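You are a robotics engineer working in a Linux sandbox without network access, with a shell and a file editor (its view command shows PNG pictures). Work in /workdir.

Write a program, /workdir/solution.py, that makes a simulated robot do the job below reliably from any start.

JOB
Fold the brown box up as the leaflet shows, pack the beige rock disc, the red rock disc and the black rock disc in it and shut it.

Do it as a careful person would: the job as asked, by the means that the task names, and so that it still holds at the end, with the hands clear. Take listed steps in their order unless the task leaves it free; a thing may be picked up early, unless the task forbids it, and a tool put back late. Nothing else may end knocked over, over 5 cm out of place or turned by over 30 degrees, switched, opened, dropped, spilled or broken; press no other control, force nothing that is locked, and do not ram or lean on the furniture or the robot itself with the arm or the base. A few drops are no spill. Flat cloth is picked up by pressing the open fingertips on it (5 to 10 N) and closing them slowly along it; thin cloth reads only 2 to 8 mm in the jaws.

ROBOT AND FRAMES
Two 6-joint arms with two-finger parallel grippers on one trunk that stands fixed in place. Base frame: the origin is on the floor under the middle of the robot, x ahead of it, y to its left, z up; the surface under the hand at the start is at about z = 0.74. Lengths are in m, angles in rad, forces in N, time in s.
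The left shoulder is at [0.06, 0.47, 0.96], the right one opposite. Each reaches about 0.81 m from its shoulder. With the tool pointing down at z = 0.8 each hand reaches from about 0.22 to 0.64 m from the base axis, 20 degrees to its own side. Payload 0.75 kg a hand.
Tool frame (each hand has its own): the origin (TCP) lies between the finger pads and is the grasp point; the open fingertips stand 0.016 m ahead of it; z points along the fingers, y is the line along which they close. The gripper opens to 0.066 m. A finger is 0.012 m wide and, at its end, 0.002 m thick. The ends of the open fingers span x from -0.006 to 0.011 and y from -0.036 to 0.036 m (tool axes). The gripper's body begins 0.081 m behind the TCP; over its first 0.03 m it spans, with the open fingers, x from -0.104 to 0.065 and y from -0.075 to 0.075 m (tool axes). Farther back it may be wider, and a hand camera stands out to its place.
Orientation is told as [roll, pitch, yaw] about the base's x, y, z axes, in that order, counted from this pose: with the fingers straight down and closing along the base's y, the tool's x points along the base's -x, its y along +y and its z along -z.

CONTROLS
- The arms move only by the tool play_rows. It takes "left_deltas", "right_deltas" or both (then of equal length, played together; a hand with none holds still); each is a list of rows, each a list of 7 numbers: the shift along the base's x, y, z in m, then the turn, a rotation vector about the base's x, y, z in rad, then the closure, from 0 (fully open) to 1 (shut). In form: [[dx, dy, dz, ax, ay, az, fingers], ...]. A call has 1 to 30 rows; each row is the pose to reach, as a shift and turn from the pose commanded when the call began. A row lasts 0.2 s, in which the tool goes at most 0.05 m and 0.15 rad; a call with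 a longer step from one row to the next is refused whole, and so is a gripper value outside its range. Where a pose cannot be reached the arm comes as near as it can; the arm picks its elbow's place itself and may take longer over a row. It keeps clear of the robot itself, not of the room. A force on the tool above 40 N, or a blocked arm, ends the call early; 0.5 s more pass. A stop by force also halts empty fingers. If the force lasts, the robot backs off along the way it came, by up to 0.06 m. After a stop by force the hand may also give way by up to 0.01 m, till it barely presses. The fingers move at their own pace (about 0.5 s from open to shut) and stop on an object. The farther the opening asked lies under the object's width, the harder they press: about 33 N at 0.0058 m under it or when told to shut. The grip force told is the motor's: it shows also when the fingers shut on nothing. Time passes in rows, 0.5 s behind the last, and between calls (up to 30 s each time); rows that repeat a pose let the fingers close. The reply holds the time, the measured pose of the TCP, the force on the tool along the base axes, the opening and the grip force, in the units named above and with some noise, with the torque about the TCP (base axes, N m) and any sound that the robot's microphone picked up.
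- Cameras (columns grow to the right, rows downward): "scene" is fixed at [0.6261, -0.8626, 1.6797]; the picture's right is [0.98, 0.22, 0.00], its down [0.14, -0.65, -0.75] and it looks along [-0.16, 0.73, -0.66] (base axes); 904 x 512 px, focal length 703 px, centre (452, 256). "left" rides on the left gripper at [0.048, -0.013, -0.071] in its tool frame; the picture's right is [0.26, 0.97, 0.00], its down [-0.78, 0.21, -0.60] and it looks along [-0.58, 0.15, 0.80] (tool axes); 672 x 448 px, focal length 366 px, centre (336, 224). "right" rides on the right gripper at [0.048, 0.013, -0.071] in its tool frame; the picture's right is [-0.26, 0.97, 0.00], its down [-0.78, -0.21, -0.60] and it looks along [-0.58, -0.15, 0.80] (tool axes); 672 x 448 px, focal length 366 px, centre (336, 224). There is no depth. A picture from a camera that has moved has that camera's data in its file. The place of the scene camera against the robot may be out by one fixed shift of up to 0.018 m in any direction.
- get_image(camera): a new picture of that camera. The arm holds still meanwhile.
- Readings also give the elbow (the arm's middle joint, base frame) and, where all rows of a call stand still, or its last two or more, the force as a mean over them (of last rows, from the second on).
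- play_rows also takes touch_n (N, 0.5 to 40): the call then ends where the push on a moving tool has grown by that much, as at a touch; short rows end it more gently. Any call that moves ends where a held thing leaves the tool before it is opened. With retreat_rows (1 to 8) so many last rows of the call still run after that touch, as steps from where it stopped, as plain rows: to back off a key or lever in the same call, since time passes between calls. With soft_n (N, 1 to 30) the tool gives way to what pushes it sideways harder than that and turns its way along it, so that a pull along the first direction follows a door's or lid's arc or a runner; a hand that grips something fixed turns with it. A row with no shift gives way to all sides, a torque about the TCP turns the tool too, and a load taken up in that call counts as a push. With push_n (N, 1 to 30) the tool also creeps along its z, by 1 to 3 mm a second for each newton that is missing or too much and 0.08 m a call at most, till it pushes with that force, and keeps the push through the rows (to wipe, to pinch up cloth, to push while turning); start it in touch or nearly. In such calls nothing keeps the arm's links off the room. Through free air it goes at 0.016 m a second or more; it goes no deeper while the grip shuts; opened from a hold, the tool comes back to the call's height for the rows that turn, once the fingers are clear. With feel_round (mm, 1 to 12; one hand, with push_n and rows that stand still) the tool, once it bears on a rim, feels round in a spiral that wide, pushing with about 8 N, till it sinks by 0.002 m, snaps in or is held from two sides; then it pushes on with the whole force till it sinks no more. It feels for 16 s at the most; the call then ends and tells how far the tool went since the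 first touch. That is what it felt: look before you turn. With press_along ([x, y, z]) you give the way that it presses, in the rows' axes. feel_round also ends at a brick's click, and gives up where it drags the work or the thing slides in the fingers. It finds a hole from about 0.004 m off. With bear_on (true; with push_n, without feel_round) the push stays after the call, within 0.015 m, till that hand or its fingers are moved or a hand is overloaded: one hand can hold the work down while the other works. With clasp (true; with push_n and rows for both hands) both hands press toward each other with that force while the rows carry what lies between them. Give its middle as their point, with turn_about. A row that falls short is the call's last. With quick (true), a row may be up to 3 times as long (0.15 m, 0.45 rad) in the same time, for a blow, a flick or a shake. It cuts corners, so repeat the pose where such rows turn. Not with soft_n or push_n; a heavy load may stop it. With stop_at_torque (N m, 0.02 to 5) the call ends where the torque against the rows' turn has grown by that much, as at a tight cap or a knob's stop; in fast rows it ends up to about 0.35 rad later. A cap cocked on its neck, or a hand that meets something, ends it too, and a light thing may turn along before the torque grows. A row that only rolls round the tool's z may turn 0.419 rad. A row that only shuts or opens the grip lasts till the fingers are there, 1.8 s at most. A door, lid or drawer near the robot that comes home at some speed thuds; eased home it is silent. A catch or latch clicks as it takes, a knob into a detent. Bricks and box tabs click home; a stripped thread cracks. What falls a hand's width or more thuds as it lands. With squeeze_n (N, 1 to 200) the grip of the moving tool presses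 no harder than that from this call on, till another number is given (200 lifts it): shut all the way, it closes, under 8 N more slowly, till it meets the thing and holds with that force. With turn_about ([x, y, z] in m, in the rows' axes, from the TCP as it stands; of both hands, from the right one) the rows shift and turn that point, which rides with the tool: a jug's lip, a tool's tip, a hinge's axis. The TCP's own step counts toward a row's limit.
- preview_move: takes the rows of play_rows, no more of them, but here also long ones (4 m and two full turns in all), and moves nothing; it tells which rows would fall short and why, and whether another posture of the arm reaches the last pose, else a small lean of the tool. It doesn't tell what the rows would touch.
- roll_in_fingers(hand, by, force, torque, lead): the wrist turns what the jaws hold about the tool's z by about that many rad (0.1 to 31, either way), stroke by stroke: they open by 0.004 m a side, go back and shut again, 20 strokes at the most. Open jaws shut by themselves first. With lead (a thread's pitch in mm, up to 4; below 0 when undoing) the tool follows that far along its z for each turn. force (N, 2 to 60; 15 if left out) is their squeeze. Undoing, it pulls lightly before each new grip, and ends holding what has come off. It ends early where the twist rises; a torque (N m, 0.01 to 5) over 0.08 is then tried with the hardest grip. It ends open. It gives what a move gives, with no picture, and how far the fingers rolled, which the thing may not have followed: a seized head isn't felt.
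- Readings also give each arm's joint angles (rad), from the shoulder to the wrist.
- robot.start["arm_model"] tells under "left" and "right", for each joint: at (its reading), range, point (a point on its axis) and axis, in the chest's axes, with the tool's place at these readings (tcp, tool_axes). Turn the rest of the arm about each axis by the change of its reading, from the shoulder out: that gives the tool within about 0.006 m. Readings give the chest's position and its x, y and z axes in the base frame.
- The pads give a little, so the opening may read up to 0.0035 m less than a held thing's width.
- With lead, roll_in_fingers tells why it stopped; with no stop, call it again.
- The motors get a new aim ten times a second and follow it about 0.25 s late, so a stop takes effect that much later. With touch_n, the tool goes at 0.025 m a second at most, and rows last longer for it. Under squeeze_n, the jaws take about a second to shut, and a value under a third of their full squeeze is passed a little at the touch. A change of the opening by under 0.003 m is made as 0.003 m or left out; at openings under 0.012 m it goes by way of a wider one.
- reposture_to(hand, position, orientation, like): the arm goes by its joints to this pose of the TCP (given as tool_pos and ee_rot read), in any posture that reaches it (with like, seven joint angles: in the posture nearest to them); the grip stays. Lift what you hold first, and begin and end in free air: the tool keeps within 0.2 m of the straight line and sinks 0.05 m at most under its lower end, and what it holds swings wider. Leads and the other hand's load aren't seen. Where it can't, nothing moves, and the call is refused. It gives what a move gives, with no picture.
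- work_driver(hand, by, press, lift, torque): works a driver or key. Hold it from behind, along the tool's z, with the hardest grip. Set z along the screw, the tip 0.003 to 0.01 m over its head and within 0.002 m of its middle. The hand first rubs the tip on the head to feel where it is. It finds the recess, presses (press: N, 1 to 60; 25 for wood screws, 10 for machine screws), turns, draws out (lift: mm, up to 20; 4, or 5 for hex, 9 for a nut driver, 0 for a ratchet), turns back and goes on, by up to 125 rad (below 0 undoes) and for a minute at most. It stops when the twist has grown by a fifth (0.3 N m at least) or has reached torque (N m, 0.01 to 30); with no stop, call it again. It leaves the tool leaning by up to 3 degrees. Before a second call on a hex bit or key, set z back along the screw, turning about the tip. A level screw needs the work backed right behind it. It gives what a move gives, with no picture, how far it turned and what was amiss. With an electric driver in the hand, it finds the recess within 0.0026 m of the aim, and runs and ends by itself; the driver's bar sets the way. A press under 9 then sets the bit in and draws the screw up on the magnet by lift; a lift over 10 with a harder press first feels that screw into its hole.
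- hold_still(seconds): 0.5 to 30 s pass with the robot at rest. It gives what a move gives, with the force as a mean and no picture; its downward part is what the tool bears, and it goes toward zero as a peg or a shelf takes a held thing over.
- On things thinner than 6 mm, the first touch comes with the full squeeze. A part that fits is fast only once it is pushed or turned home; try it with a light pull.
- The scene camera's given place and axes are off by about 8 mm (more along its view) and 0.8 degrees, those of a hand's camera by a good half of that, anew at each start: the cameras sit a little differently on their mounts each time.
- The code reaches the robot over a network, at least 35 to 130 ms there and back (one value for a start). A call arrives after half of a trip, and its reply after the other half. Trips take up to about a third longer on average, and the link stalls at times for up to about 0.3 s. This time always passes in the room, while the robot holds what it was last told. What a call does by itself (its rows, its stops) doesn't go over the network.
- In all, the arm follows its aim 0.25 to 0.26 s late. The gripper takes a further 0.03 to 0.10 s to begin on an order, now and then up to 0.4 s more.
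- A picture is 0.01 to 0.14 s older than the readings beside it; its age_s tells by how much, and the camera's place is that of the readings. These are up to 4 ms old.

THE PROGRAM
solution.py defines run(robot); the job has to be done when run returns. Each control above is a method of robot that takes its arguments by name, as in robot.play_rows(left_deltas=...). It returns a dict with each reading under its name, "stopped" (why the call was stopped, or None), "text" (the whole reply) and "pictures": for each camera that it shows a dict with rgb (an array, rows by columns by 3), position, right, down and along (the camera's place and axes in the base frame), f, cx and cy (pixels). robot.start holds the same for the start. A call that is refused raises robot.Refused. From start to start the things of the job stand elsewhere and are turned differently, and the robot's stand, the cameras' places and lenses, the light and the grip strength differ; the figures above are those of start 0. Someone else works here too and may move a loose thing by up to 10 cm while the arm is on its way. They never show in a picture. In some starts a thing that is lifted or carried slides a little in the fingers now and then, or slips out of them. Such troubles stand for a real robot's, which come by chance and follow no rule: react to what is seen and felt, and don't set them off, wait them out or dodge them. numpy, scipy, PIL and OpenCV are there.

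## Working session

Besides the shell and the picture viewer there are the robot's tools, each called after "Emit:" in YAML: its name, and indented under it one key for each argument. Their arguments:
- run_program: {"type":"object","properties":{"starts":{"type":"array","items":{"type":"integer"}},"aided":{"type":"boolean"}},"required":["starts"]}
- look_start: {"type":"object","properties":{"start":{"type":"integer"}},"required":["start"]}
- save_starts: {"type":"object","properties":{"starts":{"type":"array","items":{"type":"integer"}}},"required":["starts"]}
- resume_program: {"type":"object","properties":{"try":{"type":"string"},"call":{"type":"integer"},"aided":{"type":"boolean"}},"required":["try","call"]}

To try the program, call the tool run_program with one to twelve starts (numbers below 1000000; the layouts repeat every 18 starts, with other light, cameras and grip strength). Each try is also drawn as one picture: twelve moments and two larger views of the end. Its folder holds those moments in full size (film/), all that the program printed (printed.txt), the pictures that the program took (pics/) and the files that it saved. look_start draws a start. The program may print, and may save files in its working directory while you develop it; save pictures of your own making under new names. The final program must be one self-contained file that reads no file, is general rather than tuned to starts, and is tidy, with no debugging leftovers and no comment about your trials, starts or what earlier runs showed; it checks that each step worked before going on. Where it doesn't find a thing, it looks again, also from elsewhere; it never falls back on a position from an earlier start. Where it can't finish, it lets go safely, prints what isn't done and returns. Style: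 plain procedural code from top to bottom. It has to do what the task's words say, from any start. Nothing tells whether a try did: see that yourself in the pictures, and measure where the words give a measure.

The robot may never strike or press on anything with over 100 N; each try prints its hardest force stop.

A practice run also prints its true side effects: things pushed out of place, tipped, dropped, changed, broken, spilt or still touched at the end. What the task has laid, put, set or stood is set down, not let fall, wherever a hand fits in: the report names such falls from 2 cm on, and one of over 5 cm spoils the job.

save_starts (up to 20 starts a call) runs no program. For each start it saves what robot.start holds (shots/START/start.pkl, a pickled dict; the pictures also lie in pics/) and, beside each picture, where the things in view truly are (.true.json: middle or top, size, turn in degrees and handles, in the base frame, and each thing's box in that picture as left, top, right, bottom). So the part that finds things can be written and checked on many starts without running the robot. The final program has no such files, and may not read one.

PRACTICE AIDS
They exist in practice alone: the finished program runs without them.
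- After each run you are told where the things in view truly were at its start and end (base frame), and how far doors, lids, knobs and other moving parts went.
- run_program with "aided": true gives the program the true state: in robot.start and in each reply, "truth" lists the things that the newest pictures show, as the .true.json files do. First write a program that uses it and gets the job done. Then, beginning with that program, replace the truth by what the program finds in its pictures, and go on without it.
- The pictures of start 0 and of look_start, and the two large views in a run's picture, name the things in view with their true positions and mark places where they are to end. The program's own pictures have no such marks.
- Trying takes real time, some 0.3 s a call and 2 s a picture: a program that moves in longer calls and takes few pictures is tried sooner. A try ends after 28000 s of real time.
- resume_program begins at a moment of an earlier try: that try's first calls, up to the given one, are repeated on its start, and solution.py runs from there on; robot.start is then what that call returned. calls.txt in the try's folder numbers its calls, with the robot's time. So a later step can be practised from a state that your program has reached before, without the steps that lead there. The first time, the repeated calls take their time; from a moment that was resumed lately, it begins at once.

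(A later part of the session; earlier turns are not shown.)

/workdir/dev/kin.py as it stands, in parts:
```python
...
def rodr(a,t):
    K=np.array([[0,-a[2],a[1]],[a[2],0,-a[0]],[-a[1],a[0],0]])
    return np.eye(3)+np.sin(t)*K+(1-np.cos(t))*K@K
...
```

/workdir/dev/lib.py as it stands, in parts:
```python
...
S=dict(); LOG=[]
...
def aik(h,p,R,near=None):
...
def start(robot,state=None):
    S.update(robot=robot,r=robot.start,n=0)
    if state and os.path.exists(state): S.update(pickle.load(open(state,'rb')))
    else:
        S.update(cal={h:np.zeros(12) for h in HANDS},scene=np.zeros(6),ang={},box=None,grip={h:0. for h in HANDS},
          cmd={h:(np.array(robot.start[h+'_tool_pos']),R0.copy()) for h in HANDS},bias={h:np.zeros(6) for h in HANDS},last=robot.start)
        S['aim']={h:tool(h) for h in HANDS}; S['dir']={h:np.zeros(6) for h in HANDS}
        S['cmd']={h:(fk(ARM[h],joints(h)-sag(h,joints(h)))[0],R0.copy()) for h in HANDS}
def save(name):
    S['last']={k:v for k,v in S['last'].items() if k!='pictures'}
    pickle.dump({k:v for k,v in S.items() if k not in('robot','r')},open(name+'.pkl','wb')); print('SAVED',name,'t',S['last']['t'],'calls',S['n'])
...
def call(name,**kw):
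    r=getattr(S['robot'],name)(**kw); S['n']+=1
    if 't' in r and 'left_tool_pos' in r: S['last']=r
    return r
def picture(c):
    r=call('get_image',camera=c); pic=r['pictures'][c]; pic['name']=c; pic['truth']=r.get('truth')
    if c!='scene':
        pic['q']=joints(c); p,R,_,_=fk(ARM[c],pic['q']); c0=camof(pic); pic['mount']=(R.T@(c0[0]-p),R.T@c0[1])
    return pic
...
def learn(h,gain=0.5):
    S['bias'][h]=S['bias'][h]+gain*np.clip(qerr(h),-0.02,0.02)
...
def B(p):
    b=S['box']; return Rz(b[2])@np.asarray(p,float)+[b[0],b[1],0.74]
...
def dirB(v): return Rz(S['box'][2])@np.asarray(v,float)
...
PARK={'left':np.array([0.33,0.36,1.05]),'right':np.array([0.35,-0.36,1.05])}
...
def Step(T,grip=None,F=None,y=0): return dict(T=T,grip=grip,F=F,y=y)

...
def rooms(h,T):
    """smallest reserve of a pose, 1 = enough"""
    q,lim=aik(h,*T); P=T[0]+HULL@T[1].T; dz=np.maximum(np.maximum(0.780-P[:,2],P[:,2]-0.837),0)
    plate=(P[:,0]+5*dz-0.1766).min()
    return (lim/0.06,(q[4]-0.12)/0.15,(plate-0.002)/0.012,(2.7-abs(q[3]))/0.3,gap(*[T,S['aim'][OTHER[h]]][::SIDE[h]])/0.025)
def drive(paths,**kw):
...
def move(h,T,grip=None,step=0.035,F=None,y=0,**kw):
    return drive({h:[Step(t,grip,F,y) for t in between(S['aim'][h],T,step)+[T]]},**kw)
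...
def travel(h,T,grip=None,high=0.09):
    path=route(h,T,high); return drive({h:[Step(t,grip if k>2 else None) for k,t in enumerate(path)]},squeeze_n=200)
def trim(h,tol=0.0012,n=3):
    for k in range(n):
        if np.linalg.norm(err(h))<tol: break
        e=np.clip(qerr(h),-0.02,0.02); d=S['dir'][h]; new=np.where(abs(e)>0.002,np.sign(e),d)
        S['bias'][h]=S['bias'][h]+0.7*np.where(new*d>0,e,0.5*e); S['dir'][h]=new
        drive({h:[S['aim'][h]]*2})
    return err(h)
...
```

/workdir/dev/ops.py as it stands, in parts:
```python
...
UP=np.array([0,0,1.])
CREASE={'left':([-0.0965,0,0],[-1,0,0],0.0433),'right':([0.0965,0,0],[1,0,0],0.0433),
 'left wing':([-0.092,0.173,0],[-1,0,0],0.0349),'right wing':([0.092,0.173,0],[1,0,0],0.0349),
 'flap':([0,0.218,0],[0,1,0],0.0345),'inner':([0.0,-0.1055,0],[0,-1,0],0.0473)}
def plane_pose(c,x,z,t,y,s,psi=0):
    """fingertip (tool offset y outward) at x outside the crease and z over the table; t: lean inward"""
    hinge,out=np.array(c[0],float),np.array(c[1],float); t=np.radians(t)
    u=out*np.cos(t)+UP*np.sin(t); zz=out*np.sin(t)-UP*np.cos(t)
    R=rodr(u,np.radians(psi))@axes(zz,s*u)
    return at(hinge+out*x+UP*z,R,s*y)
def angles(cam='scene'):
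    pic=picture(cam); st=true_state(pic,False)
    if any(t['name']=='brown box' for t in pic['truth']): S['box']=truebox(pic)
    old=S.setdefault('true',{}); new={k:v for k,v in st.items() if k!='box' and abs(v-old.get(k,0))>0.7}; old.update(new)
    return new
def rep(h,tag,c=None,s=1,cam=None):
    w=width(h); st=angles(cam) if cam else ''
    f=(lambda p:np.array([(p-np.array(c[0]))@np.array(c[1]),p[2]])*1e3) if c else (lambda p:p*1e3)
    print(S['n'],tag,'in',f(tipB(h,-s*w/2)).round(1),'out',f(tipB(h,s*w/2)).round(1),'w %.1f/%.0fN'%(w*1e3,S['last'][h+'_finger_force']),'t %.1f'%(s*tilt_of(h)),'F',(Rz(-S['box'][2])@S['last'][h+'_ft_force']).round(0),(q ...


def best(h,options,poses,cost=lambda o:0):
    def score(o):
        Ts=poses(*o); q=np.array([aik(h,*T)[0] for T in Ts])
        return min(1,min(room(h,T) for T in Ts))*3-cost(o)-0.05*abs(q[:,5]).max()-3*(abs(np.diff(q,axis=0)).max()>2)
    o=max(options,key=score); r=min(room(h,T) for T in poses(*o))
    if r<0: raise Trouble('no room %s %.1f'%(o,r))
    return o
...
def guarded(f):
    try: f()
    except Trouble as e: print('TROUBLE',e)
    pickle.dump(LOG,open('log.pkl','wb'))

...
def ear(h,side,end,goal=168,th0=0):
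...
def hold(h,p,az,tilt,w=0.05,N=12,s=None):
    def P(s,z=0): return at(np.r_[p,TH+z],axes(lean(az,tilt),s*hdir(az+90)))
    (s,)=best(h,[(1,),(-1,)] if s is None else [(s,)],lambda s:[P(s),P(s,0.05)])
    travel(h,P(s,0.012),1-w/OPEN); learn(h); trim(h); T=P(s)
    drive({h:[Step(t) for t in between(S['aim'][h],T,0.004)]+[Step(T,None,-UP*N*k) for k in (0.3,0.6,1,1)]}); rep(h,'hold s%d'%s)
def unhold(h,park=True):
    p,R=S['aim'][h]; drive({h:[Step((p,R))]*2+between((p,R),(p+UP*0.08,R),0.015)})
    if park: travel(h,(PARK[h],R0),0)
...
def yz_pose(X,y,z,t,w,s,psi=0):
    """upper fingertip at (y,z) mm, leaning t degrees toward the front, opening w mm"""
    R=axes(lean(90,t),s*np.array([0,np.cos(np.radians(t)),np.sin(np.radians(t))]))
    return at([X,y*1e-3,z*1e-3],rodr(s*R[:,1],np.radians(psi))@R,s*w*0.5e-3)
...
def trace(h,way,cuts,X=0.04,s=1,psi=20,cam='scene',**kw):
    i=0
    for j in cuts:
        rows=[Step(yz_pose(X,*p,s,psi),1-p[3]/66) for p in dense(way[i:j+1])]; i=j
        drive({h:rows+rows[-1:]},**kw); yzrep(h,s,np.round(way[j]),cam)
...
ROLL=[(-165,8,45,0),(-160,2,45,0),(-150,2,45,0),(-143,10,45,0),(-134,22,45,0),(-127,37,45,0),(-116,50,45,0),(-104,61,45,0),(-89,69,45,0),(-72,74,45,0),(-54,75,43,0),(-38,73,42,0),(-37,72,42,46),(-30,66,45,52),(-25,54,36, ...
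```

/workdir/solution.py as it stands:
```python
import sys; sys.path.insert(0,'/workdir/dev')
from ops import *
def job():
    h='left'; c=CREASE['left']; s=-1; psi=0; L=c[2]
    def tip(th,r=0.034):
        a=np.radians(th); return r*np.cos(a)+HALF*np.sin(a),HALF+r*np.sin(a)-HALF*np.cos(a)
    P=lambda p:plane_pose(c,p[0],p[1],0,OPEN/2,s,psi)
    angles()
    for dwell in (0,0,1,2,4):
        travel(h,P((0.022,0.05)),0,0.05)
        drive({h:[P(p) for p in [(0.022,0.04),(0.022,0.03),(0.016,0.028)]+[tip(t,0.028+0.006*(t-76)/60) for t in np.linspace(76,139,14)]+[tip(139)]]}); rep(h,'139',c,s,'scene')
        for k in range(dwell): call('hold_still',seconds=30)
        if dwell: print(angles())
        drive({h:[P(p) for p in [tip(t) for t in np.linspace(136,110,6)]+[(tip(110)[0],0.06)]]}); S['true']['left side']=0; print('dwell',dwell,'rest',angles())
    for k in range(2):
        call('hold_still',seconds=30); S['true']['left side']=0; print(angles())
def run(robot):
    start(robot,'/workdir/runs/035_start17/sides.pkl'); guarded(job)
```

Emit:
resume_program:
  try: "035_start17"
  call: 91
  aided: true

```text
start 17: the program ran to its end; ended at 477 s after 40 calls; force stops 0; side effects: disc box inner is still touched; picture: runs/046_start17/film.png
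truly, at the start (base frame, m): brown box middle [0.323, 0.096, 0.741], turned -53.0 degrees; rock disc middle [0.495, -0.156, 0.753], turned -60.0 degrees; brown box inside top [0.325, 0.097, 0.743], turned -53.0 degrees; rock disc middle [0.552, -0.099, 0.753], turned -45.0 degrees; rock disc middle [0.608, -0.043, 0.753], turned -30.0 degrees; brown box back wall middle [0.39, 0.147, 0.741], turned to -0.0 degrees (shut 90.0, open 0.0); brown box front wall middle [0.257, 0.046, 0.741], turned to -0.0 degrees (shut 90.0, open 0.0); brown box right side middle [0.395, 0.002, 0.741], turned to 0.0 degrees (shut 90.0, open 0.0); brown box wall top middle [0.237, 0.031, 0.741], turned to -0.0 degrees (shut 90.0, open 0.0); brown box right front ear middle [0.327, -0.049, 0.741], turned to -0.0 degrees (shut 90.0, open 0.0); brown box right back ear middle [0.461, 0.053, 0.741], turned to 0.0 degrees (shut 90.0, open 0.0); brown box left side middle [0.252, 0.19, 0.741], turned to 0.0 degrees (shut 90.0, open 0.0); brown box inner wall middle [0.218, 0.016, 0.741], turned to 0.0 degrees (shut 90.0, open 0.0); brown box lid middle [0.452, 0.194, 0.741], turned to -0.0 degrees (shut 90.0, open 0.0); brown box left back ear middle [0.318, 0.24, 0.741], turned to 0.0 degrees (shut 90.0, open 0.0); brown box left front ear middle [0.184, 0.138, 0.741], turned to -0.0 degrees (shut 90.0, open 0.0)
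truly, at the end (base frame, m): brown box middle [0.362, 0.117, 0.742], turned -40.0 degrees; rock disc middle [0.495, -0.156, 0.753], turned -60.0 degrees; brown box inside top [0.363, 0.118, 0.743], turned -40.0 degrees; rock disc middle [0.552, -0.099, 0.753], turned -45.0 degrees; rock disc middle [0.608, -0.043, 0.753], turned -30.0 degrees; brown box inner wall middle [0.277, 0.015, 0.741], turned to 0.3 degrees (shut 90.0, open 0.0); brown box wall top middle [0.292, 0.034, 0.741], turned to -0.2 degrees (shut 90.0, open 0.0); brown box front wall middle [0.308, 0.053, 0.742], turned to -0.0 degrees (shut 90.0, open 0.0); brown box left side middle [0.285, 0.181, 0.763], turned to 82.0 degrees (shut 90.0, open 0.0); brown box right front ear middle [0.386, -0.015, 0.762], turned to -1.2 degrees (shut 90.0, open 0.0); brown box left front ear middle [0.23, 0.116, 0.763], turned to -1.0 degrees (shut 90.0, open 0.0); brown box left back ear middle [0.338, 0.244, 0.763], turned to -1.0 degrees (shut 90.0, open 0.0); brown box back wall middle [0.415, 0.181, 0.742], turned to -0.1 degrees (shut 90.0, open 0.0); brown box right side middle [0.441, 0.051, 0.762], turned to 72.5 degrees (shut 90.0, open 0.0); brown box right back ear middle [0.494, 0.114, 0.762], turned to -1.2 degrees (shut 90.0, open 0.0); brown box lid middle [0.465, 0.241, 0.742], turned to 0.0 degrees (shut 90.0, open 0.0)
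truly, parts that move: brown box back wall turns from 90 (shut) to 0 (open) degrees: -0 at the start, -0.2 to -0 on the way, -0.1 at the end; brown box front wall turns from 90 (shut) to 0 (open) degrees: -0 at the start, -0 to -0 on the way, -0 at the end; brown box right side turns from 90 (shut) to 0 (open) degrees: 0 at the start, 0 to 72.7 on the way, 72.5 at the end; brown box wall top turns from 90 (shut) to 0 (open) degrees: -0 at the start, -0.2 to -0 on the way, -0.2 at the end; brown box right front ear turns from 90 (shut) to 0 (open) degrees: -0 at the start, -1.3 to -0 on the way, -1.2 at the end; brown box right back ear turns from 90 (shut) to 0 (open) degrees: 0 at the start, -1.3 to 0 on the way, -1.2 at the end; brown box left side turns from 90 (shut) to 0 (open) degrees: 0 at the start, 0 to 139.7 on the way, 82 at the end; brown box inner wall turns from 90 (shut) to 0 (open) degrees: 0 at the start, 0 to 0.3 on the way, 0.3 at the end
95 139 in [-87.4  24.9] out [-22.8  25.7] w 64.6/1N t 0.7 F [-9.  2.  4.] [ -7.   1.   1.   3. -14.   2.] {'left side': 137.1, 'left front ear': -2.5, 'left back ear': -2.6}
dwell 0 rest {'left side': 77.6, 'left front ear': -1.2, 'left back ear': -1.2}
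100 139 in [-88.   24.6] out [-23.4  25.6] w 64.6/3N t 0.9 F [-9. -0.  4.] [ -7.  -3.   8.   3. -21.   2.] {'left side': 137.4, 'left front ear': -2.9, 'left back ear': -3.0}
dwell 0 rest {'left side': 78.4, 'left front ear': -1.1, 'left back ear': -1.1}
105 139 in [-88.2  25.5] out [-23.6  26.5] w 64.6/2N t 0.9 F [-8.  0.  4.] [ -5.  -1.   8.   6. -23.  -1.] {'left side': 136.7, 'left front ear': -2.3, 'left back ear': -2.3}
{'left side': 139.1, 'left front ear': -6.7, 'left back ear': -6.8}
dwell 1 rest {'left side': 81.5, 'left front ear': -1.1, 'left back ear': -1.1}
112 139 in [-86.6  24. ] out [-22.   24.9] w 64.6/2N t 0.9 F [-8.  1.  3.] [ -5.  -1.   1.   4. -16.   3.] {'left side': 137.0, 'left front ear': -2.6, 'left back ear': -2.6, 'right back ear': -1.2}
{'left side': 139.5, 'left front ear': -7.0, 'left back ear': -7.3}
dwell 2 rest {'left side': 82.3, 'left front ear': -1.1, 'left back ear': -1.2}
120 139 in [-87.9  24.9] out [-23.3  25.8] w 64.6/2N t 0.8 F [-9.  2.  5.] [ -8.  -2.   7.   4. -20.  -2.] {'left side': 137.4, 'left front ear': -2.9, 'left back ear': -3.0}
{'left side': 139.7, 'left front ear': -7.4, 'left back ear': -7.7}
dwell 4 rest {'left side': 82.4, 'left front ear': -1.0, 'left back ear': -1.0}
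{'left side': 82.0}
{'left side': 82.0}
```

```bash
cd /workdir; cat runs/030_start17/solution.py | head -30; cat runs/032_start17/solution.py; cat runs/032_start17/printed.txt; grep -n "ear" runs/035_start17/../036_start17/solution.py | head; for r in 037 038 039; do cat runs/${r}_start17/solution.py | head -12; done
```

```text
import sys; sys.path.insert(0,'/workdir/dev')
from ops import *
def job():
    travel('left',(PARK['left'],R0)); unhold('right',False)
    hold('right',[0.015,-0.128],115,48); print(angles(),S['box'])
    ear('left','right','front'); travel('left',(PARK['left'],R0)); unhold('right'); print(angles(),S['box'])
    save('ears')
    pinch('left','inner',0,140); save('inner1')
def run(robot):
    start(robot,'/workdir/runs/029_start17/ears.pkl'); guarded(job)
import sys; sys.path.insert(0,'/workdir/dev')
from ops import *
def job():
    carry('left','left',76,np.array([0.355,0.10,np.radians(-33)])); travel('left',(PARK['left'],R0)); print(angles(),S['box'])
    hold('left',[-0.015,0.015],-80,25,0.04,20,None); print(angles(),S['box']); save('held')
    h='right'; X=0.05
    way=[(-165,8,45,0),(-160,2,45,0),(-150,2,45,0),(-143,10,45,0),(-134,22,45,0),(-127,37,45,0),(-117,51,45,0),(-105,62,45,0),(-90,69,45,0),(-70,72,42,0),(-52,70,40,0),(-42,66,40,0),(-42,66,40,42),(-32,60,42,44),(-25,50,30,45),(-25,38,17,41),(-33,24,12,32),(-45,17,12,20),(-53,15,12,9)]
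    for s in (1,-1): print(s,[round(room(h,yz_pose(X,*p,s)),1) for p in way])
    (s,)=best(h,[(1,),(-1,)],lambda s:[yz_pose(X,*p,s) for p in way])
    travel(h,yz_pose(X,*way[0],s),1); learn(h); trim(h); yzrep(h,s,'start')
    for i,j in ((0,2),(2,5),(5,8),(8,10),(10,11),(11,12),(12,13),(13,14),(14,15),(15,16),(16,17),(17,18)):
        rows=[Step(yz_pose(X,*p,s),1-p[3]/66) for p in dense(way[i:j+1])]
        drive({h:rows+rows[-1:]},squeeze_n=20); yzrep(h,s,way[j])
    save('rolled')
def run(robot):
    start(robot,'/workdir/runs/031_start17/inner1.pkl'); guarded(job)
carried [ 0.0013 -0.0004  0.0016] {'left side': 75.3}
{} [ 0.3561  0.0996 -0.5764]
318 hold s-1 in [ 1.3 17.8  4.1] out [-37.7  11.1   4.1] w 39.6/0N t 0.1 F [-0.  1. 31.] [ -2.   9. -11.   1.  -1.   2.] 
{} [ 0.3572  0.0986 -0.5755]
SAVED held t 570.9 calls 319
1 [np.float64(-1.3), np.float64(-1.3), np.float64(-1.3), np.float64(-1.3), np.float64(-1.3), np.float64(-1.3), np.float64(-1.2), np.float64(-1.1), np.float64(-0.9), np.float64(-0.4), np.float64(0.3), np.float64(0.4), np.float64(-0.1), np.float64(-0.4), np.float64(1.7), np.float64(1.3), np.float64(1.2), np.float64(1.2), np.float64(1.2)]
-1 [np.float64(-2.1), np.float64(-1.9), np.float64(-1.4), np.float64(-1.2), np.float64(-1.2), np.float64(-1.1), np.float64(-1.0), np.float64(-0.9), np.float64(-0.5), np.float64(-0.4), np.float64(0.3), np.float64(0.4), np.float64(-0.1), np.float64(-0.4), np.float64(1.5), np.float64(1.1), np.float64(1.0), np.float64(1.0), np.float64(1.1)]
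TROUBLE no room (1,) -1.3
6:    travel(h,yz_pose(X,*way[0],s,psi),1); learn(h); trim(h); yzrep(h,s,'start',None)
import sys; sys.path.insert(0,'/workdir/dev')
from ops import *
def job():
    fold('left','inner',135,55,5,17.5); save('inner2')
def run(robot):
    start(robot,'/workdir/runs/031_start17/inner1.pkl'); guarded(job)
import sys; sys.path.insert(0,'/workdir/dev')
from ops import *
def test(h,name,H,D,t=-5,rise=0.008):
    c=CREASE[name]; L=c[2]; out=dirB(c[1])
    P=lambda x,z,s,psi:plane_pose(c,x,z+0.003*abs(np.sin(np.radians(psi))),t,OPEN/2,s,psi)
    s,psi=best(h,[(s,psi) for s in (1,-1) for psi in range(-25,26,5)],lambda s,psi:[P(L+0.006,0,s,psi),P(L+0.006,0.05,s,psi)],lambda o:0.03*abs(o[1]))
    Q=lambda x,z,Hk=0,Dk=0:Step(P(x,z,s,psi),0,-out*H*Hk-UP*D*Dk,s*OPEN/2)
    if S.get('at')!=name: travel(h,P(L+0.006,0.01,s,psi),0); learn(h); trim(h); S['at']=name
    else: move(h,P(L+0.006,0.01,s,psi))
    b0=S['box'].copy()
    drive({h:[Q(L+0.006,0.005),Q(L+0.006,0),Q(L+0.006,0,0,1),Q(L+0.006,0,0,1),Q(L+0.003,0,0,1),Q(L,0,0,1),Q(L,0,0.5,1),Q(L,0,1,1),Q(L,0,1,1)]}); a=tipB(h,s*OPEN/2); F=Rz(-S['box'][2])@S['last'][h+'_ft_force']
    drive({h:[Q(L,0,1,0.5),Q(L,0,1,0)]+[Q(np.sqrt(L*L-z*z),z,1,0) for z in np.linspace(0,rise,6)]+[Q(L-0.001,rise,1,0)]}); b=tipB(h,s*OPEN/2)
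import sys; sys.path.insert(0,'/workdir/dev')
from ops import *
def test(h,name,H,D,t=-5,rise=0.008):
    c=CREASE[name]; L=c[2]; out=dirB(c[1])
    P=lambda x,z,s,psi:plane_pose(c,x,z+0.003*abs(np.sin(np.radians(psi))),t,OPEN/2,s,psi)
    s,psi=best(h,[(s,psi) for s in (1,-1) for psi in range(-25,26,5)],lambda s,psi:[P(L+0.006,0,s,psi),P(L+0.006,0.05,s,psi)],lambda o:0.03*abs(o[1]))
    s,psi=S.setdefault('opt'+name,(s,psi))
    Q=lambda x,z,Hk=0,Dk=0:Step(P(x,z,s,psi),0,-out*H*Hk-UP*D*Dk,s*OPEN/2)
    if S.get('at')!=name: travel(h,P(L+0.006,0.01,s,psi),0); learn(h); trim(h); S['at']=name
    else: move(h,P(L+0.006,0.01,s,psi))
    b0=S['box'].copy()
    drive({h:[Q(L+0.005,0.005),Q(L+0.004,0),Q(L+0.004,0,0,1),Q(L+0.004,0,0,1),Q(L+0.002,0,0,1),Q(L,0,0,1),Q(L,0,0.5,1),Q(L,0,1,1),Q(L,0,1,1)]}); a=tipB(h,s*OPEN/2); F=Rz(-S['box'][2])@S['last'][h+'_ft_force']
```

```bash
cd /workdir; cat >> dev/ops.py <<'E'
def crease(h,name,th0,goal=151,N=17,dwell=12):
    """second half of a sweep, from a panel that already stands"""
    c=CREASE[name]
    def tip(th,r=0.034):
        a=np.radians(th); return r*np.cos(a)+HALF*np.sin(a),HALF+r*np.sin(a)-HALF*np.cos(a)
    P=lambda p,s,psi:plane_pose(c,p[0],p[1]+0.003*abs(np.sin(np.radians(psi))),0,OPEN/2,s,psi)
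    s,psi=best(h,[(s,psi) for s in (1,-1) for psi in range(-25,26,5)],lambda s,psi:[P(p,s,psi) for p in ((0.022,0.03),(0.022,0.06),tip(90),tip(goal))],lambda o:0.03*abs(o[1]))
    Q=lambda p:P(p,s,psi)
    travel(h,Q((0.024,0.04)),0); learn(h); trim(h)
    drive({h:[Q(p) for p in [(0.022,0.03),(0.016,0.028)]+[tip(t,0.028+0.006*(t-th0)/(136-th0)) for t in np.linspace(th0,136,12)]]+[Step(Q(tip(136+(goal-136)*k)),0,-UP*N*k,s*OPEN/2) for k in (.25,.5,.75,1,1)]})
    call('hold_still',seconds=dwell); rep(h,'creased',c,s,'scene')
    drive({h:[Step(Q(tip(goal)))]+[Q(p) for p in [tip(t) for t in np.linspace(goal,110,6)]+[(tip(110)[0],0.06)]]}); print('   rest',angles())
E
cat > solution.py <<'E'
import sys; sys.path.insert(0,'/workdir/dev')
from ops import *
def job():
    angles()
    for side in ('right','left'): crease('left',side,74)
    save('creased')
    for side,end in (('left','back'),('right','back'),('left','front'),('right','front')):
        ear('left',side,end,158,S['true'].get(side+' '+end+' ear',0))
    travel('left',(PARK['left'],R0)); unhold('right'); print(angles(),S['box']); save('ears')
def run(robot):
    start(robot,'/workdir/runs/035_start17/sides.pkl'); guarded(job)
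E
```

```text
(no output)
```

Emit:
resume_program:
  try: "035_start17"
  call: 91
  aided: true

```text
start 17: the program ran to its end; ended at 325 s after 69 calls; force stops 0; side effects: none; picture: runs/047_start17/film.png
truly, at the start (base frame, m): brown box middle [0.323, 0.096, 0.741], turned -53.0 degrees; rock disc middle [0.495, -0.156, 0.753], turned -60.0 degrees; brown box inside top [0.325, 0.097, 0.743], turned -53.0 degrees; rock disc middle [0.552, -0.099, 0.753], turned -45.0 degrees; rock disc middle [0.608, -0.043, 0.753], turned -30.0 degrees; brown box back wall middle [0.39, 0.147, 0.741], turned to -0.0 degrees (shut 90.0, open 0.0); brown box front wall middle [0.257, 0.046, 0.741], turned to -0.0 degrees (shut 90.0, open 0.0); brown box right side middle [0.395, 0.002, 0.741], turned to 0.0 degrees (shut 90.0, open 0.0); brown box wall top middle [0.237, 0.031, 0.741], turned to -0.0 degrees (shut 90.0, open 0.0); brown box right front ear middle [0.327, -0.049, 0.741], turned to -0.0 degrees (shut 90.0, open 0.0); brown box right back ear middle [0.461, 0.053, 0.741], turned to 0.0 degrees (shut 90.0, open 0.0); brown box left side middle [0.252, 0.19, 0.741], turned to 0.0 degrees (shut 90.0, open 0.0); brown box inner wall middle [0.218, 0.016, 0.741], turned to 0.0 degrees (shut 90.0, open 0.0); brown box lid middle [0.452, 0.194, 0.741], turned to -0.0 degrees (shut 90.0, open 0.0); brown box left back ear middle [0.318, 0.24, 0.741], turned to 0.0 degrees (shut 90.0, open 0.0); brown box left front ear middle [0.184, 0.138, 0.741], turned to -0.0 degrees (shut 90.0, open 0.0)
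truly, at the end (base frame, m): brown box middle [0.365, 0.116, 0.742], turned -41.0 degrees; rock disc middle [0.495, -0.156, 0.753], turned -60.0 degrees; brown box inside top [0.366, 0.117, 0.743], turned -41.0 degrees; rock disc middle [0.552, -0.099, 0.753], turned -45.0 degrees; rock disc middle [0.608, -0.043, 0.753], turned -30.0 degrees; brown box left lid wing middle [0.391, 0.311, 0.742], turned to 0.0 degrees (shut 90.0, open 0.0); brown box left back ear middle [0.35, 0.211, 0.764], turned to 80.7 degrees (shut 90.0, open 0.0); brown box left side middle [0.291, 0.18, 0.763], turned to 88.3 degrees (shut 90.0, open 0.0); brown box lid middle [0.47, 0.238, 0.742], turned to 0.1 degrees (shut 90.0, open 0.0); brown box lid flap middle [0.519, 0.293, 0.742], turned to 0.0 degrees (shut 90.0, open 0.0); brown box back wall middle [0.419, 0.179, 0.742], turned to -0.0 degrees (shut 90.0, open 0.0); brown box left front ear middle [0.269, 0.114, 0.764], turned to 75.5 degrees (shut 90.0, open 0.0); brown box right back ear middle [0.461, 0.114, 0.764], turned to 81.4 degrees (shut 90.0, open 0.0); brown box right lid wing middle [0.553, 0.169, 0.742], turned to 0.0 degrees (shut 90.0, open 0.0); brown box right side middle [0.439, 0.052, 0.763], turned to 86.1 degrees (shut 90.0, open 0.0); brown box front wall middle [0.31, 0.053, 0.742], turned to -0.0 degrees (shut 90.0, open 0.0)
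truly, parts that move: brown box back wall turns from 90 (shut) to 0 (open) degrees: -0 at the start, -0.4 to 0.4 on the way, -0 at the end; brown box front wall turns from 90 (shut) to 0 (open) degrees: -0 at the start, -1.6 to 0.9 on the way, -0 at the end; brown box right side turns from 90 (shut) to 0 (open) degrees: 0 at the start, 0 to 155.1 on the way, 86.1 at the end; brown box wall top turns from 90 (shut) to 0 (open) degrees: -0 at the start, -0.2 to 0.5 on the way, -0.2 at the end; brown box right front ear turns from 90 (shut) to 0 (open) degrees: -0 at the start, -52.2 to 147 on the way, 78.7 at the end; brown box right back ear turns from 90 (shut) to 0 (open) degrees: 0 at the start, -52.6 to 149.2 on the way, 81.4 at the end; brown box left side turns from 90 (shut) to 0 (open) degrees: 0 at the start, 0 to 161.1 on the way, 88.3 at the end; brown box inner wall turns from 90 (shut) to 0 (open) degrees: 0 at the start, 0 to 0.8 on the way, 0.2 at the end
99 creased in [-92.6  14.2] out [-28.2  13.8] w 64.4/2N t -0.4 F [ 5. -1. 16.] [  3. -18.  15.   4.  -5.  -7.] {'right side': 155.1, 'right back ear': -52.6, 'right front ear': -52.2}
   rest {'right side': 91.6, 'right front ear': -23.6, 'right back ear': -23.9}
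106 creased in [-89.2  11.1] out [-25.   11.8] w 64.2/1N t 0.6 F [-4. -0. 14.] [ -5. -12. -10.  -3.  12.   4.] {'left side': 161.1, 'left back ear': -74.1, 'left front ear': -73.6}
   rest {'left side': 96.2, 'left back ear': -40.3, 'left front ear': -40.0}
SAVED creased t 203.8 calls 108
117 left back ear s-1 l0.0 in [-86.9  30.1  26.6] out [-84.4  31.3  26.7] w 2.8/18N t 1.8 F [ 7. -1. -5.] [  7.   2.   1.  -7.  -0. -30.] {'left back ear': 151.3, 'left side': 85.6}
   moved [ 0.2     0.     -0.1346]
   rest {'left back ear': 80.8, 'left side': 87.8}
130 right back ear s-1 l0.0 in [83.  29.8 24.5] out [80.2 31.2 24.7] w 3.1/18N t 2.5 F [-7.  2.  2.] [  0.   4. -13.   2.  -3.  62.] {'right back ear': 149.2, 'inner wall': 0.8, 'right side': 83.2, 'front wall': -1.6}
   moved [ 0.2062 -0.2284  0.1536]
   rest {'front wall': -0.4, 'right back ear': 81.4, 'right side': 86.3}
142 left front ear s1 l0.3 in [-81.5 -36.4  28.9] out [-85.9 -34.1  28.8] w 5.0/18N t -1.2 F [-2.  2.  4.] [-14.   6.   2.  15.   7.  69.] {'left front ear': 141.3, 'left side': 82.3, 'front wall': 0.9}
   moved [-0.0062  0.0284 -0.019 ]
   rest {'front wall': 0.1, 'left front ear': 75.6, 'left side': 88.3}
152 right front ear s1 l0.2 in [ 79.4 -32.5  27.1] out [ 82.8 -30.9  26.9] w 3.8/17N t -1.9 F [ 5. -3. -0.] [ -7.  -4.  10.   0. -19. -47.] {'right front ear': 147.0, 'right side': 82.5}
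   moved [ 3.    -1.2   -1.409]
   rest {'right front ear': 78.7, 'right side': 86.1}
{} [ 0.3648  0.1162 -0.7133]
SAVED ears t 324.9 calls 160
```

```bash
cd /workdir; cat >> dev/ops.py <<'E'
def carry2(h,pose,under=None,name='left',th=88,Y=0.0):
    c=CREASE[name]; c=(np.array(c[0])+[0,Y,0],c[1],c[2]); a=np.radians(th); r=c[2]-0.022; b0=S['box'].copy()
    def G(s,psi,k=0,r=r,up=0):
        S['box']=b0+(pose-b0)*k; T=plane_pose(c,r*np.cos(a),HALF+0.001+r*np.sin(a),th-90,0,s,psi)
        Q=rodr(dirB([-1,0,0]),up*np.radians(5)); o=B([0,0.252,0]); S['box']=b0; return o+Q@(T[0]-o)+UP*0.004*up,Q@T[1]
    s,psi=best(h,[(s,psi) for s in (1,-1) for psi in range(-30,31,10)],lambda s,psi:[G(s,psi,k) for k in (0,.5,1)],lambda o:0.02*abs(o[1]))
    travel(h,G(s,psi,0,0.06),0.55); learn(h); move(h,G(s,psi),step=0.015); drive({h:[Step(G(s,psi),1)]*4},squeeze_n=30)
    rows=[G(s,psi,k) for k in np.linspace(0,1,int(np.linalg.norm((pose-b0)*[1,1,0.15])/0.008)+2)]
    drive({h:rows+rows[-1:]}); angles(); print('carried',S['box']-pose); b1=S['box'].copy()
    if under:
        drive({h:[G(s,psi,1,r,k) for k in (.25,.5,.75,1,1)]}); pic=picture('scene'); print([(t['name'],t['centre'],t.get('tilt')) for t in pic['truth'] if t['name'] in('brown box','brown box inner wall')])
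        S['box']=b1; under(); drive({h:[G(s,psi,1,r,k) for k in (.75,.5,.25,0,0)]})
    drive({h:[Step(G(s,psi,1),0.55)]*3}); move(h,G(s,psi,1,0.08),step=0.02)
    st=angles(); print('carried',S['box']-pose,st)
E
cat > solution.py <<'E'
import sys; sys.path.insert(0,'/workdir/dev')
from ops import *
X=0.035
def under():
    h='right'; travel(h,yz_pose(X,-175,8,45,0,1,20),1); learn(h); trim(h); trace(h,[(-175,8,45,0),(-165,3,45,0),(-146,3,45,0)],(2,),X,squeeze_n=20)
def job():
    angles()
    carry2('left',np.array([0.355,0.10,np.radians(-33)]),under)
    hold('left',[-0.015,0.026],-80,25,0.04,20,None); print(angles(),S['box']); save('held')
    trace('right',[(-146,3,45,0)]+ROLL[3:],(4,7,9,11,12,13,14,15,16,17),X,squeeze_n=20)
    save('rolled')
def run(robot):
    start(robot,'/workdir/runs/047_start17/ears.pkl'); guarded(job)
E
```

```text
(no output)
```

Emit:
resume_program:
  try: "047_start17"
  call: 160
  aided: true

```text
start 17: the program ran to its end; ended at 347 s after 12 calls; force stops 1, the hardest at 40 N; side effects: disc box left side is still touched; picture: runs/048_start17/film.png
truly, at the start (base frame, m): brown box middle [0.323, 0.096, 0.741], turned -53.0 degrees; rock disc middle [0.495, -0.156, 0.753], turned -60.0 degrees; brown box inside top [0.325, 0.097, 0.743], turned -53.0 degrees; rock disc middle [0.552, -0.099, 0.753], turned -45.0 degrees; rock disc middle [0.608, -0.043, 0.753], turned -30.0 degrees; brown box back wall middle [0.39, 0.147, 0.741], turned to -0.0 degrees (shut 90.0, open 0.0); brown box front wall middle [0.257, 0.046, 0.741], turned to -0.0 degrees (shut 90.0, open 0.0); brown box right side middle [0.395, 0.002, 0.741], turned to 0.0 degrees (shut 90.0, open 0.0); brown box wall top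 middle [0.237, 0.031, 0.741], turned to -0.0 degrees (shut 90.0, open 0.0); brown box right front ear middle [0.327, -0.049, 0.741], turned to -0.0 degrees (shut 90.0, open 0.0); brown box right back ear middle [0.461, 0.053, 0.741], turned to 0.0 degrees (shut 90.0, open 0.0); brown box left side middle [0.252, 0.19, 0.741], turned to 0.0 degrees (shut 90.0, open 0.0); brown box inner wall middle [0.218, 0.016, 0.741], turned to 0.0 degrees (shut 90.0, open 0.0); brown box lid middle [0.452, 0.194, 0.741], turned to -0.0 degrees (shut 90.0, open 0.0); brown box left back ear middle [0.318, 0.24, 0.741], turned to 0.0 degrees (shut 90.0, open 0.0); brown box left front ear middle [0.184, 0.138, 0.741], turned to -0.0 degrees (shut 90.0, open 0.0)
truly, at the end (base frame, m): brown box middle [0.356, 0.098, 0.765], turned -34.0 degrees; rock disc middle [0.495, -0.156, 0.753], turned -60.0 degrees; brown box inside top [0.357, 0.1, 0.766], turned -34.0 degrees; rock disc middle [0.552, -0.099, 0.753], turned -45.0 degrees; rock disc middle [0.608, -0.043, 0.753], turned -30.0 degrees; brown box left side middle [0.276, 0.154, 0.791], turned to 85.0 degrees (shut 90.0, open 0.0); brown box inner wall middle [0.284, -0.012, 0.777], turned to 0.2 degrees (shut 90.0, open 0.0); brown box left front ear middle [0.263, 0.085, 0.798], turned to 75.5 degrees (shut 90.0, open 0.0); brown box left back ear middle [0.331, 0.192, 0.786], turned to 80.7 degrees (shut 90.0, open 0.0); brown box wall top middle [0.297, 0.008, 0.774], turned to -0.2 degrees (shut 90.0, open 0.0); brown box front wall middle [0.311, 0.029, 0.772], turned to 0.0 degrees (shut 90.0, open 0.0); brown box right front ear middle [0.383, 0.007, 0.79], turned to 78.7 degrees (shut 90.0, open 0.0); brown box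 back wall middle [0.402, 0.168, 0.757], turned to 0.7 degrees (shut 90.0, open 0.0); brown box left lid wing middle [0.357, 0.294, 0.757], turned to 0.0 degrees (shut 90.0, open 0.0); brown box right side middle [0.44, 0.045, 0.781], turned to 86.1 degrees (shut 90.0, open 0.0); brown box right back ear middle [0.454, 0.11, 0.778], turned to 81.3 degrees (shut 90.0, open 0.0)
truly, parts that move: brown box back wall turns from 90 (shut) to 0 (open) degrees: -0 at the start, -0.4 to 0.7 on the way, 0.7 at the end; brown box front wall turns from 90 (shut) to 0 (open) degrees: -0 at the start, -1.6 to 0.9 on the way, 0 at the end; brown box right side turns from 90 (shut) to 0 (open) degrees: 0 at the start, 0 to 155.1 on the way, 86.1 at the end; brown box wall top turns from 90 (shut) to 0 (open) degrees: -0 at the start, -0.2 to 0.5 on the way, -0.2 at the end; brown box right front ear turns from 90 (shut) to 0 (open) degrees: -0 at the start, -52.2 to 147 on the way, 78.7 at the end; brown box right back ear turns from 90 (shut) to 0 (open) degrees: 0 at the start, -52.6 to 149.2 on the way, 81.3 at the end; brown box left side turns from 90 (shut) to 0 (open) degrees: 0 at the start, 0 to 161.1 on the way, 85 at the end; brown box inner wall turns from 90 (shut) to 0 (open) degrees: 0 at the start, 0 to 0.8 on the way, 0.2 at the end
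carried [ 0.0009 -0.001  -0.0079]
[('brown box', [0.357, 0.097, 0.765], 6), ('brown box inner wall', [0.284, -0.013, 0.777], None)]
  >> stopped in row 8 (right hand): the force on the tool passed its limit at 40 N (the readings are from after the stop); the commanded pose is now the measured one []
TROUBLE stopped
```

View /workdir/runs/048_start17/film.png

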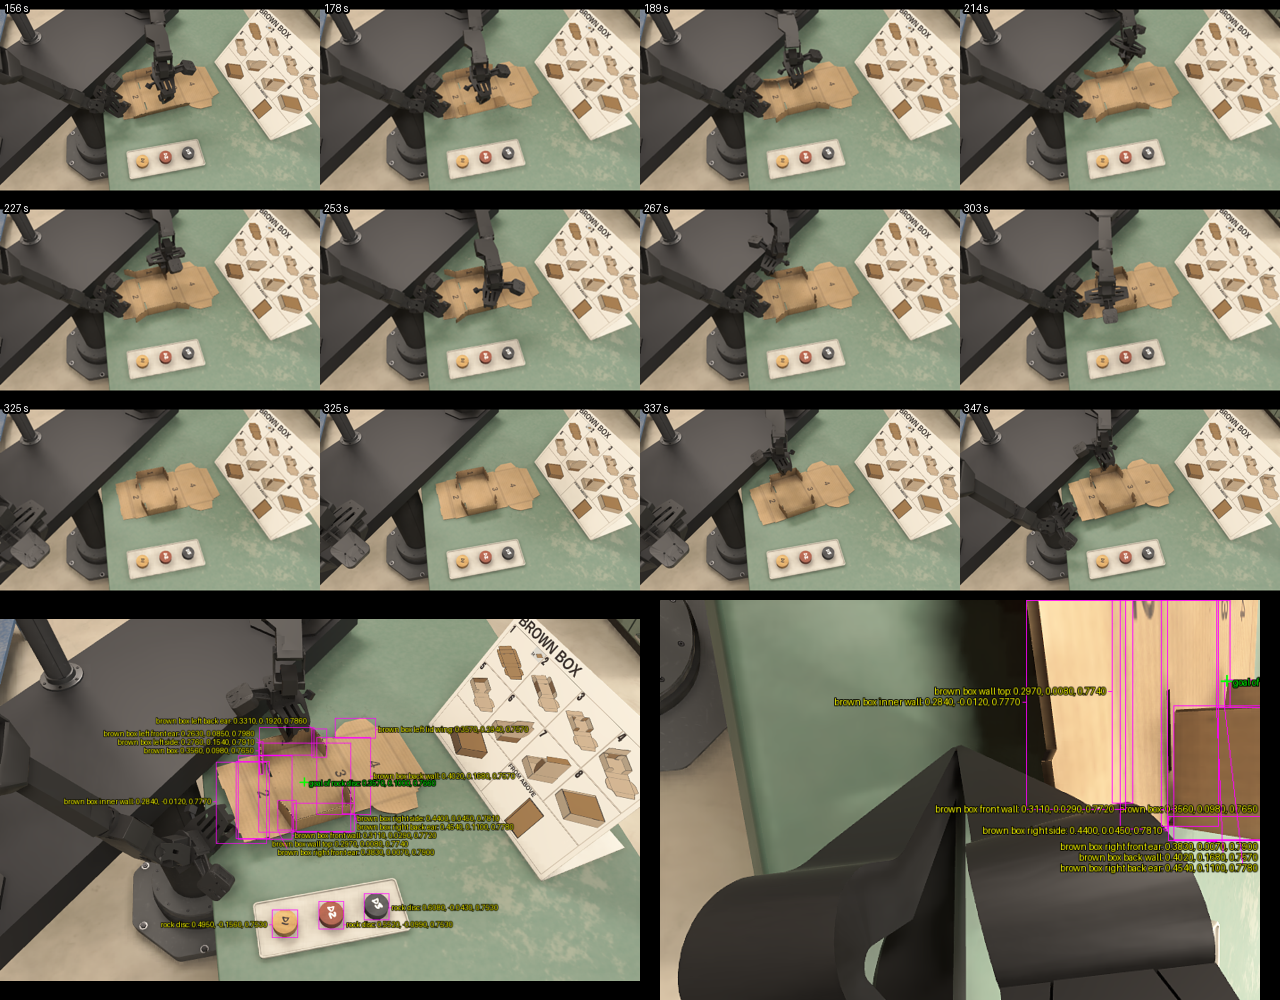

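```bash
cd /workdir; tail -14 runs/048_start17/calls.txt | cut -c1-200
```

```text
159 324.9 s play_rows
160 325.0 s get_image
161 325.1 s get_image
162 331.6 s play_rows
163 333.0 s play_rows
164 334.6 s play_rows
165 336.4 s play_rows
166 336.5 s get_image
167 338.1 s play_rows
168 338.2 s get_image
169 343.1 s play_rows
170 344.2 s play_rows
171 345.2 s play_rows
172 347.3 s play_rows
```

```bash
cd /workdir; cat > dev/t40.py <<'E'
import sys; sys.path.insert(0,'/workdir/dev')
from ops import *
S.update(pickle.load(open('/workdir/runs/047_start17/ears.pkl','rb')))
S['box']=np.array([0.356,0.099,np.radians(-33.4)])
for X in (0.035,0.05,0.07):
  for p in [(-175,8,45,0),(-165,3,45,0),(-146,3,45,0),(-146,3,30,0),(-165,3,30,0)]:
    for psi in (20,):
        T=yz_pose(X,*p,1,psi); print(X,p,psi,np.round(rooms('right',T),1),T[0],aik('right',*T)[0])
L=pickle.load(open('/workdir/runs/048_start17/log.pkl','rb'))
for l in L[-5:]: print(l[0],l[1]-l[2],l[3])
E
python3 dev/t40.py
```

```text
0.035 (-175, 8, 45, 0) 20 [10.2  3.1  3.8  1.5 17.9] [ 0.2904 -0.0792  0.7579] [ 0.8467  0.6078  2.1822  2.2426  0.5849 -0.8723]
0.035 (-165, 3, 45, 0) 20 [ 9.7  3.   4.3  1.6 17.7] [ 0.2959 -0.0709  0.7529] [ 0.8509  0.6367  2.1395  2.2315  0.5752 -0.8542]
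0.035 (-146, 3, 45, 0) 20 [ 9.3  2.8  5.2  1.7 17.1] [ 0.3063 -0.055   0.7529] [ 0.8583  0.6615  2.065   2.1768  0.5435 -0.7817]
0.035 (-146, 3, 30, 0) 20 [ 9.8  2.   6.2  4.6 16. ] [ 0.3079 -0.0526  0.7551] [0.872  0.6347 1.9129 1.3186 0.4191 0.1658]
0.035 (-165, 3, 30, 0) 20 [10.3  2.   5.3  4.3 16.6] [ 0.2975 -0.0684  0.7551] [0.8661 0.6007 1.9933 1.4183 0.4128 0.0514]
0.05 (-175, 8, 45, 0) 20 [10.2  3.2  4.9  1.7 18.2] [ 0.3029 -0.0875  0.7579] [ 0.8011  0.6109  2.1727  2.1781  0.5937 -0.846 ]
0.05 (-165, 3, 45, 0) 20 [ 9.7  3.1  5.3  1.8 17.9] [ 0.3084 -0.0791  0.7529] [ 0.8066  0.6397  2.1303  2.1681  0.5844 -0.8278]
0.05 (-146, 3, 45, 0) 20 [ 9.3  2.9  6.2  1.9 17.4] [ 0.3188 -0.0632  0.7529] [ 0.8163  0.6646  2.0559  2.1152  0.5545 -0.7544]
0.05 (-146, 3, 30, 0) 20 [ 9.7  2.1  7.2  4.7 16.3] [ 0.3204 -0.0608  0.7551] [0.8343 0.6384 1.9041 1.289  0.4408 0.1641]
0.05 (-165, 3, 30, 0) 20 [10.3  2.1  6.4  4.4 16.9] [ 0.31   -0.0767  0.7551] [0.8266 0.6044 1.9844 1.3811 0.4341 0.0553]
0.07 (-175, 8, 45, 0) 20 [10.1  3.2  6.3  2.  18.5] [ 0.3196 -0.0985  0.7579] [ 0.7416  0.6163  2.1561  2.0919  0.6056 -0.8091]
0.07 (-165, 3, 45, 0) 20 [ 9.6  3.2  6.7  2.1 18.3] [ 0.3251 -0.0901  0.7529] [ 0.7487  0.6451  2.1139  2.0835  0.5967 -0.7908]
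0.07 (-146, 3, 45, 0) 20 [ 9.2  3.   7.6  2.2 17.8] [ 0.3355 -0.0743  0.7529] [ 0.7613  0.6702  2.0399  2.0332  0.5694 -0.7167]
0.07 (-146, 3, 30, 0) 20 [ 9.6  2.3  8.6  4.8 16.8] [ 0.3371 -0.0718  0.7551] [0.7848 0.645  1.8886 1.248  0.4703 0.1643]
0.07 (-165, 3, 30, 0) 20 [10.2  2.3  7.8  4.6 17.3] [ 0.3267 -0.0877  0.7551] [0.7747 0.611  1.9687 1.3307 0.4628 0.0624]
left [ 0.0016 -0.0053 -0.0135  0.0055  0.0016  0.0002] [-1.5   4.1   1.1   0.    0.02 -0.01]
left [-0.0036 -0.0325  0.0048  0.0091  0.0006 -0.0059] [ 2.2  -4.2  -4.3  -0.1  -0.19 -0.05]
right [ 0.003   0.0038 -0.0167  0.012   0.0033 -0.0096] [-0.6  -2.8   3.5  -0.15 -0.02  0.03]
right [ 0.0062  0.0054 -0.0135  0.016   0.0037 -0.0126] [-1.9  -2.9   2.4   0.12  0.03  0.07]
right [ 0.0021  0.0034 -0.007  -0.0031  0.004   0.0047] [ 1.    1.6   2.    0.   -0.02  0.04]
```

```bash
cd /workdir; cat > solution.py <<'E'
import sys; sys.path.insert(0,'/workdir/dev')
from ops import *
X=0.035
def under():
    h='right'; travel(h,yz_pose(X,-175,14,45,0,1,20),1); learn(h); trim(h); trace(h,[(-175,14,45,0),(-165,10,45,0),(-146,8,45,0)],(2,),X,cam=None,squeeze_n=20)
def job():
    angles()
    carry2('left',np.array([0.355,0.10,np.radians(-33)]),under)
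    hold('left',[-0.015,0.026],-80,25,0.04,20,None); print(angles(),S['box']); save('held')
    trace('right',[(-146,8,45,0)]+ROLL[3:],(4,7,9,11,12,13,14,15,16,17),X,squeeze_n=20)
    save('rolled')
def run(robot):
    start(robot,'/workdir/runs/047_start17/ears.pkl'); guarded(job)
E
```

```text
(no output)
```

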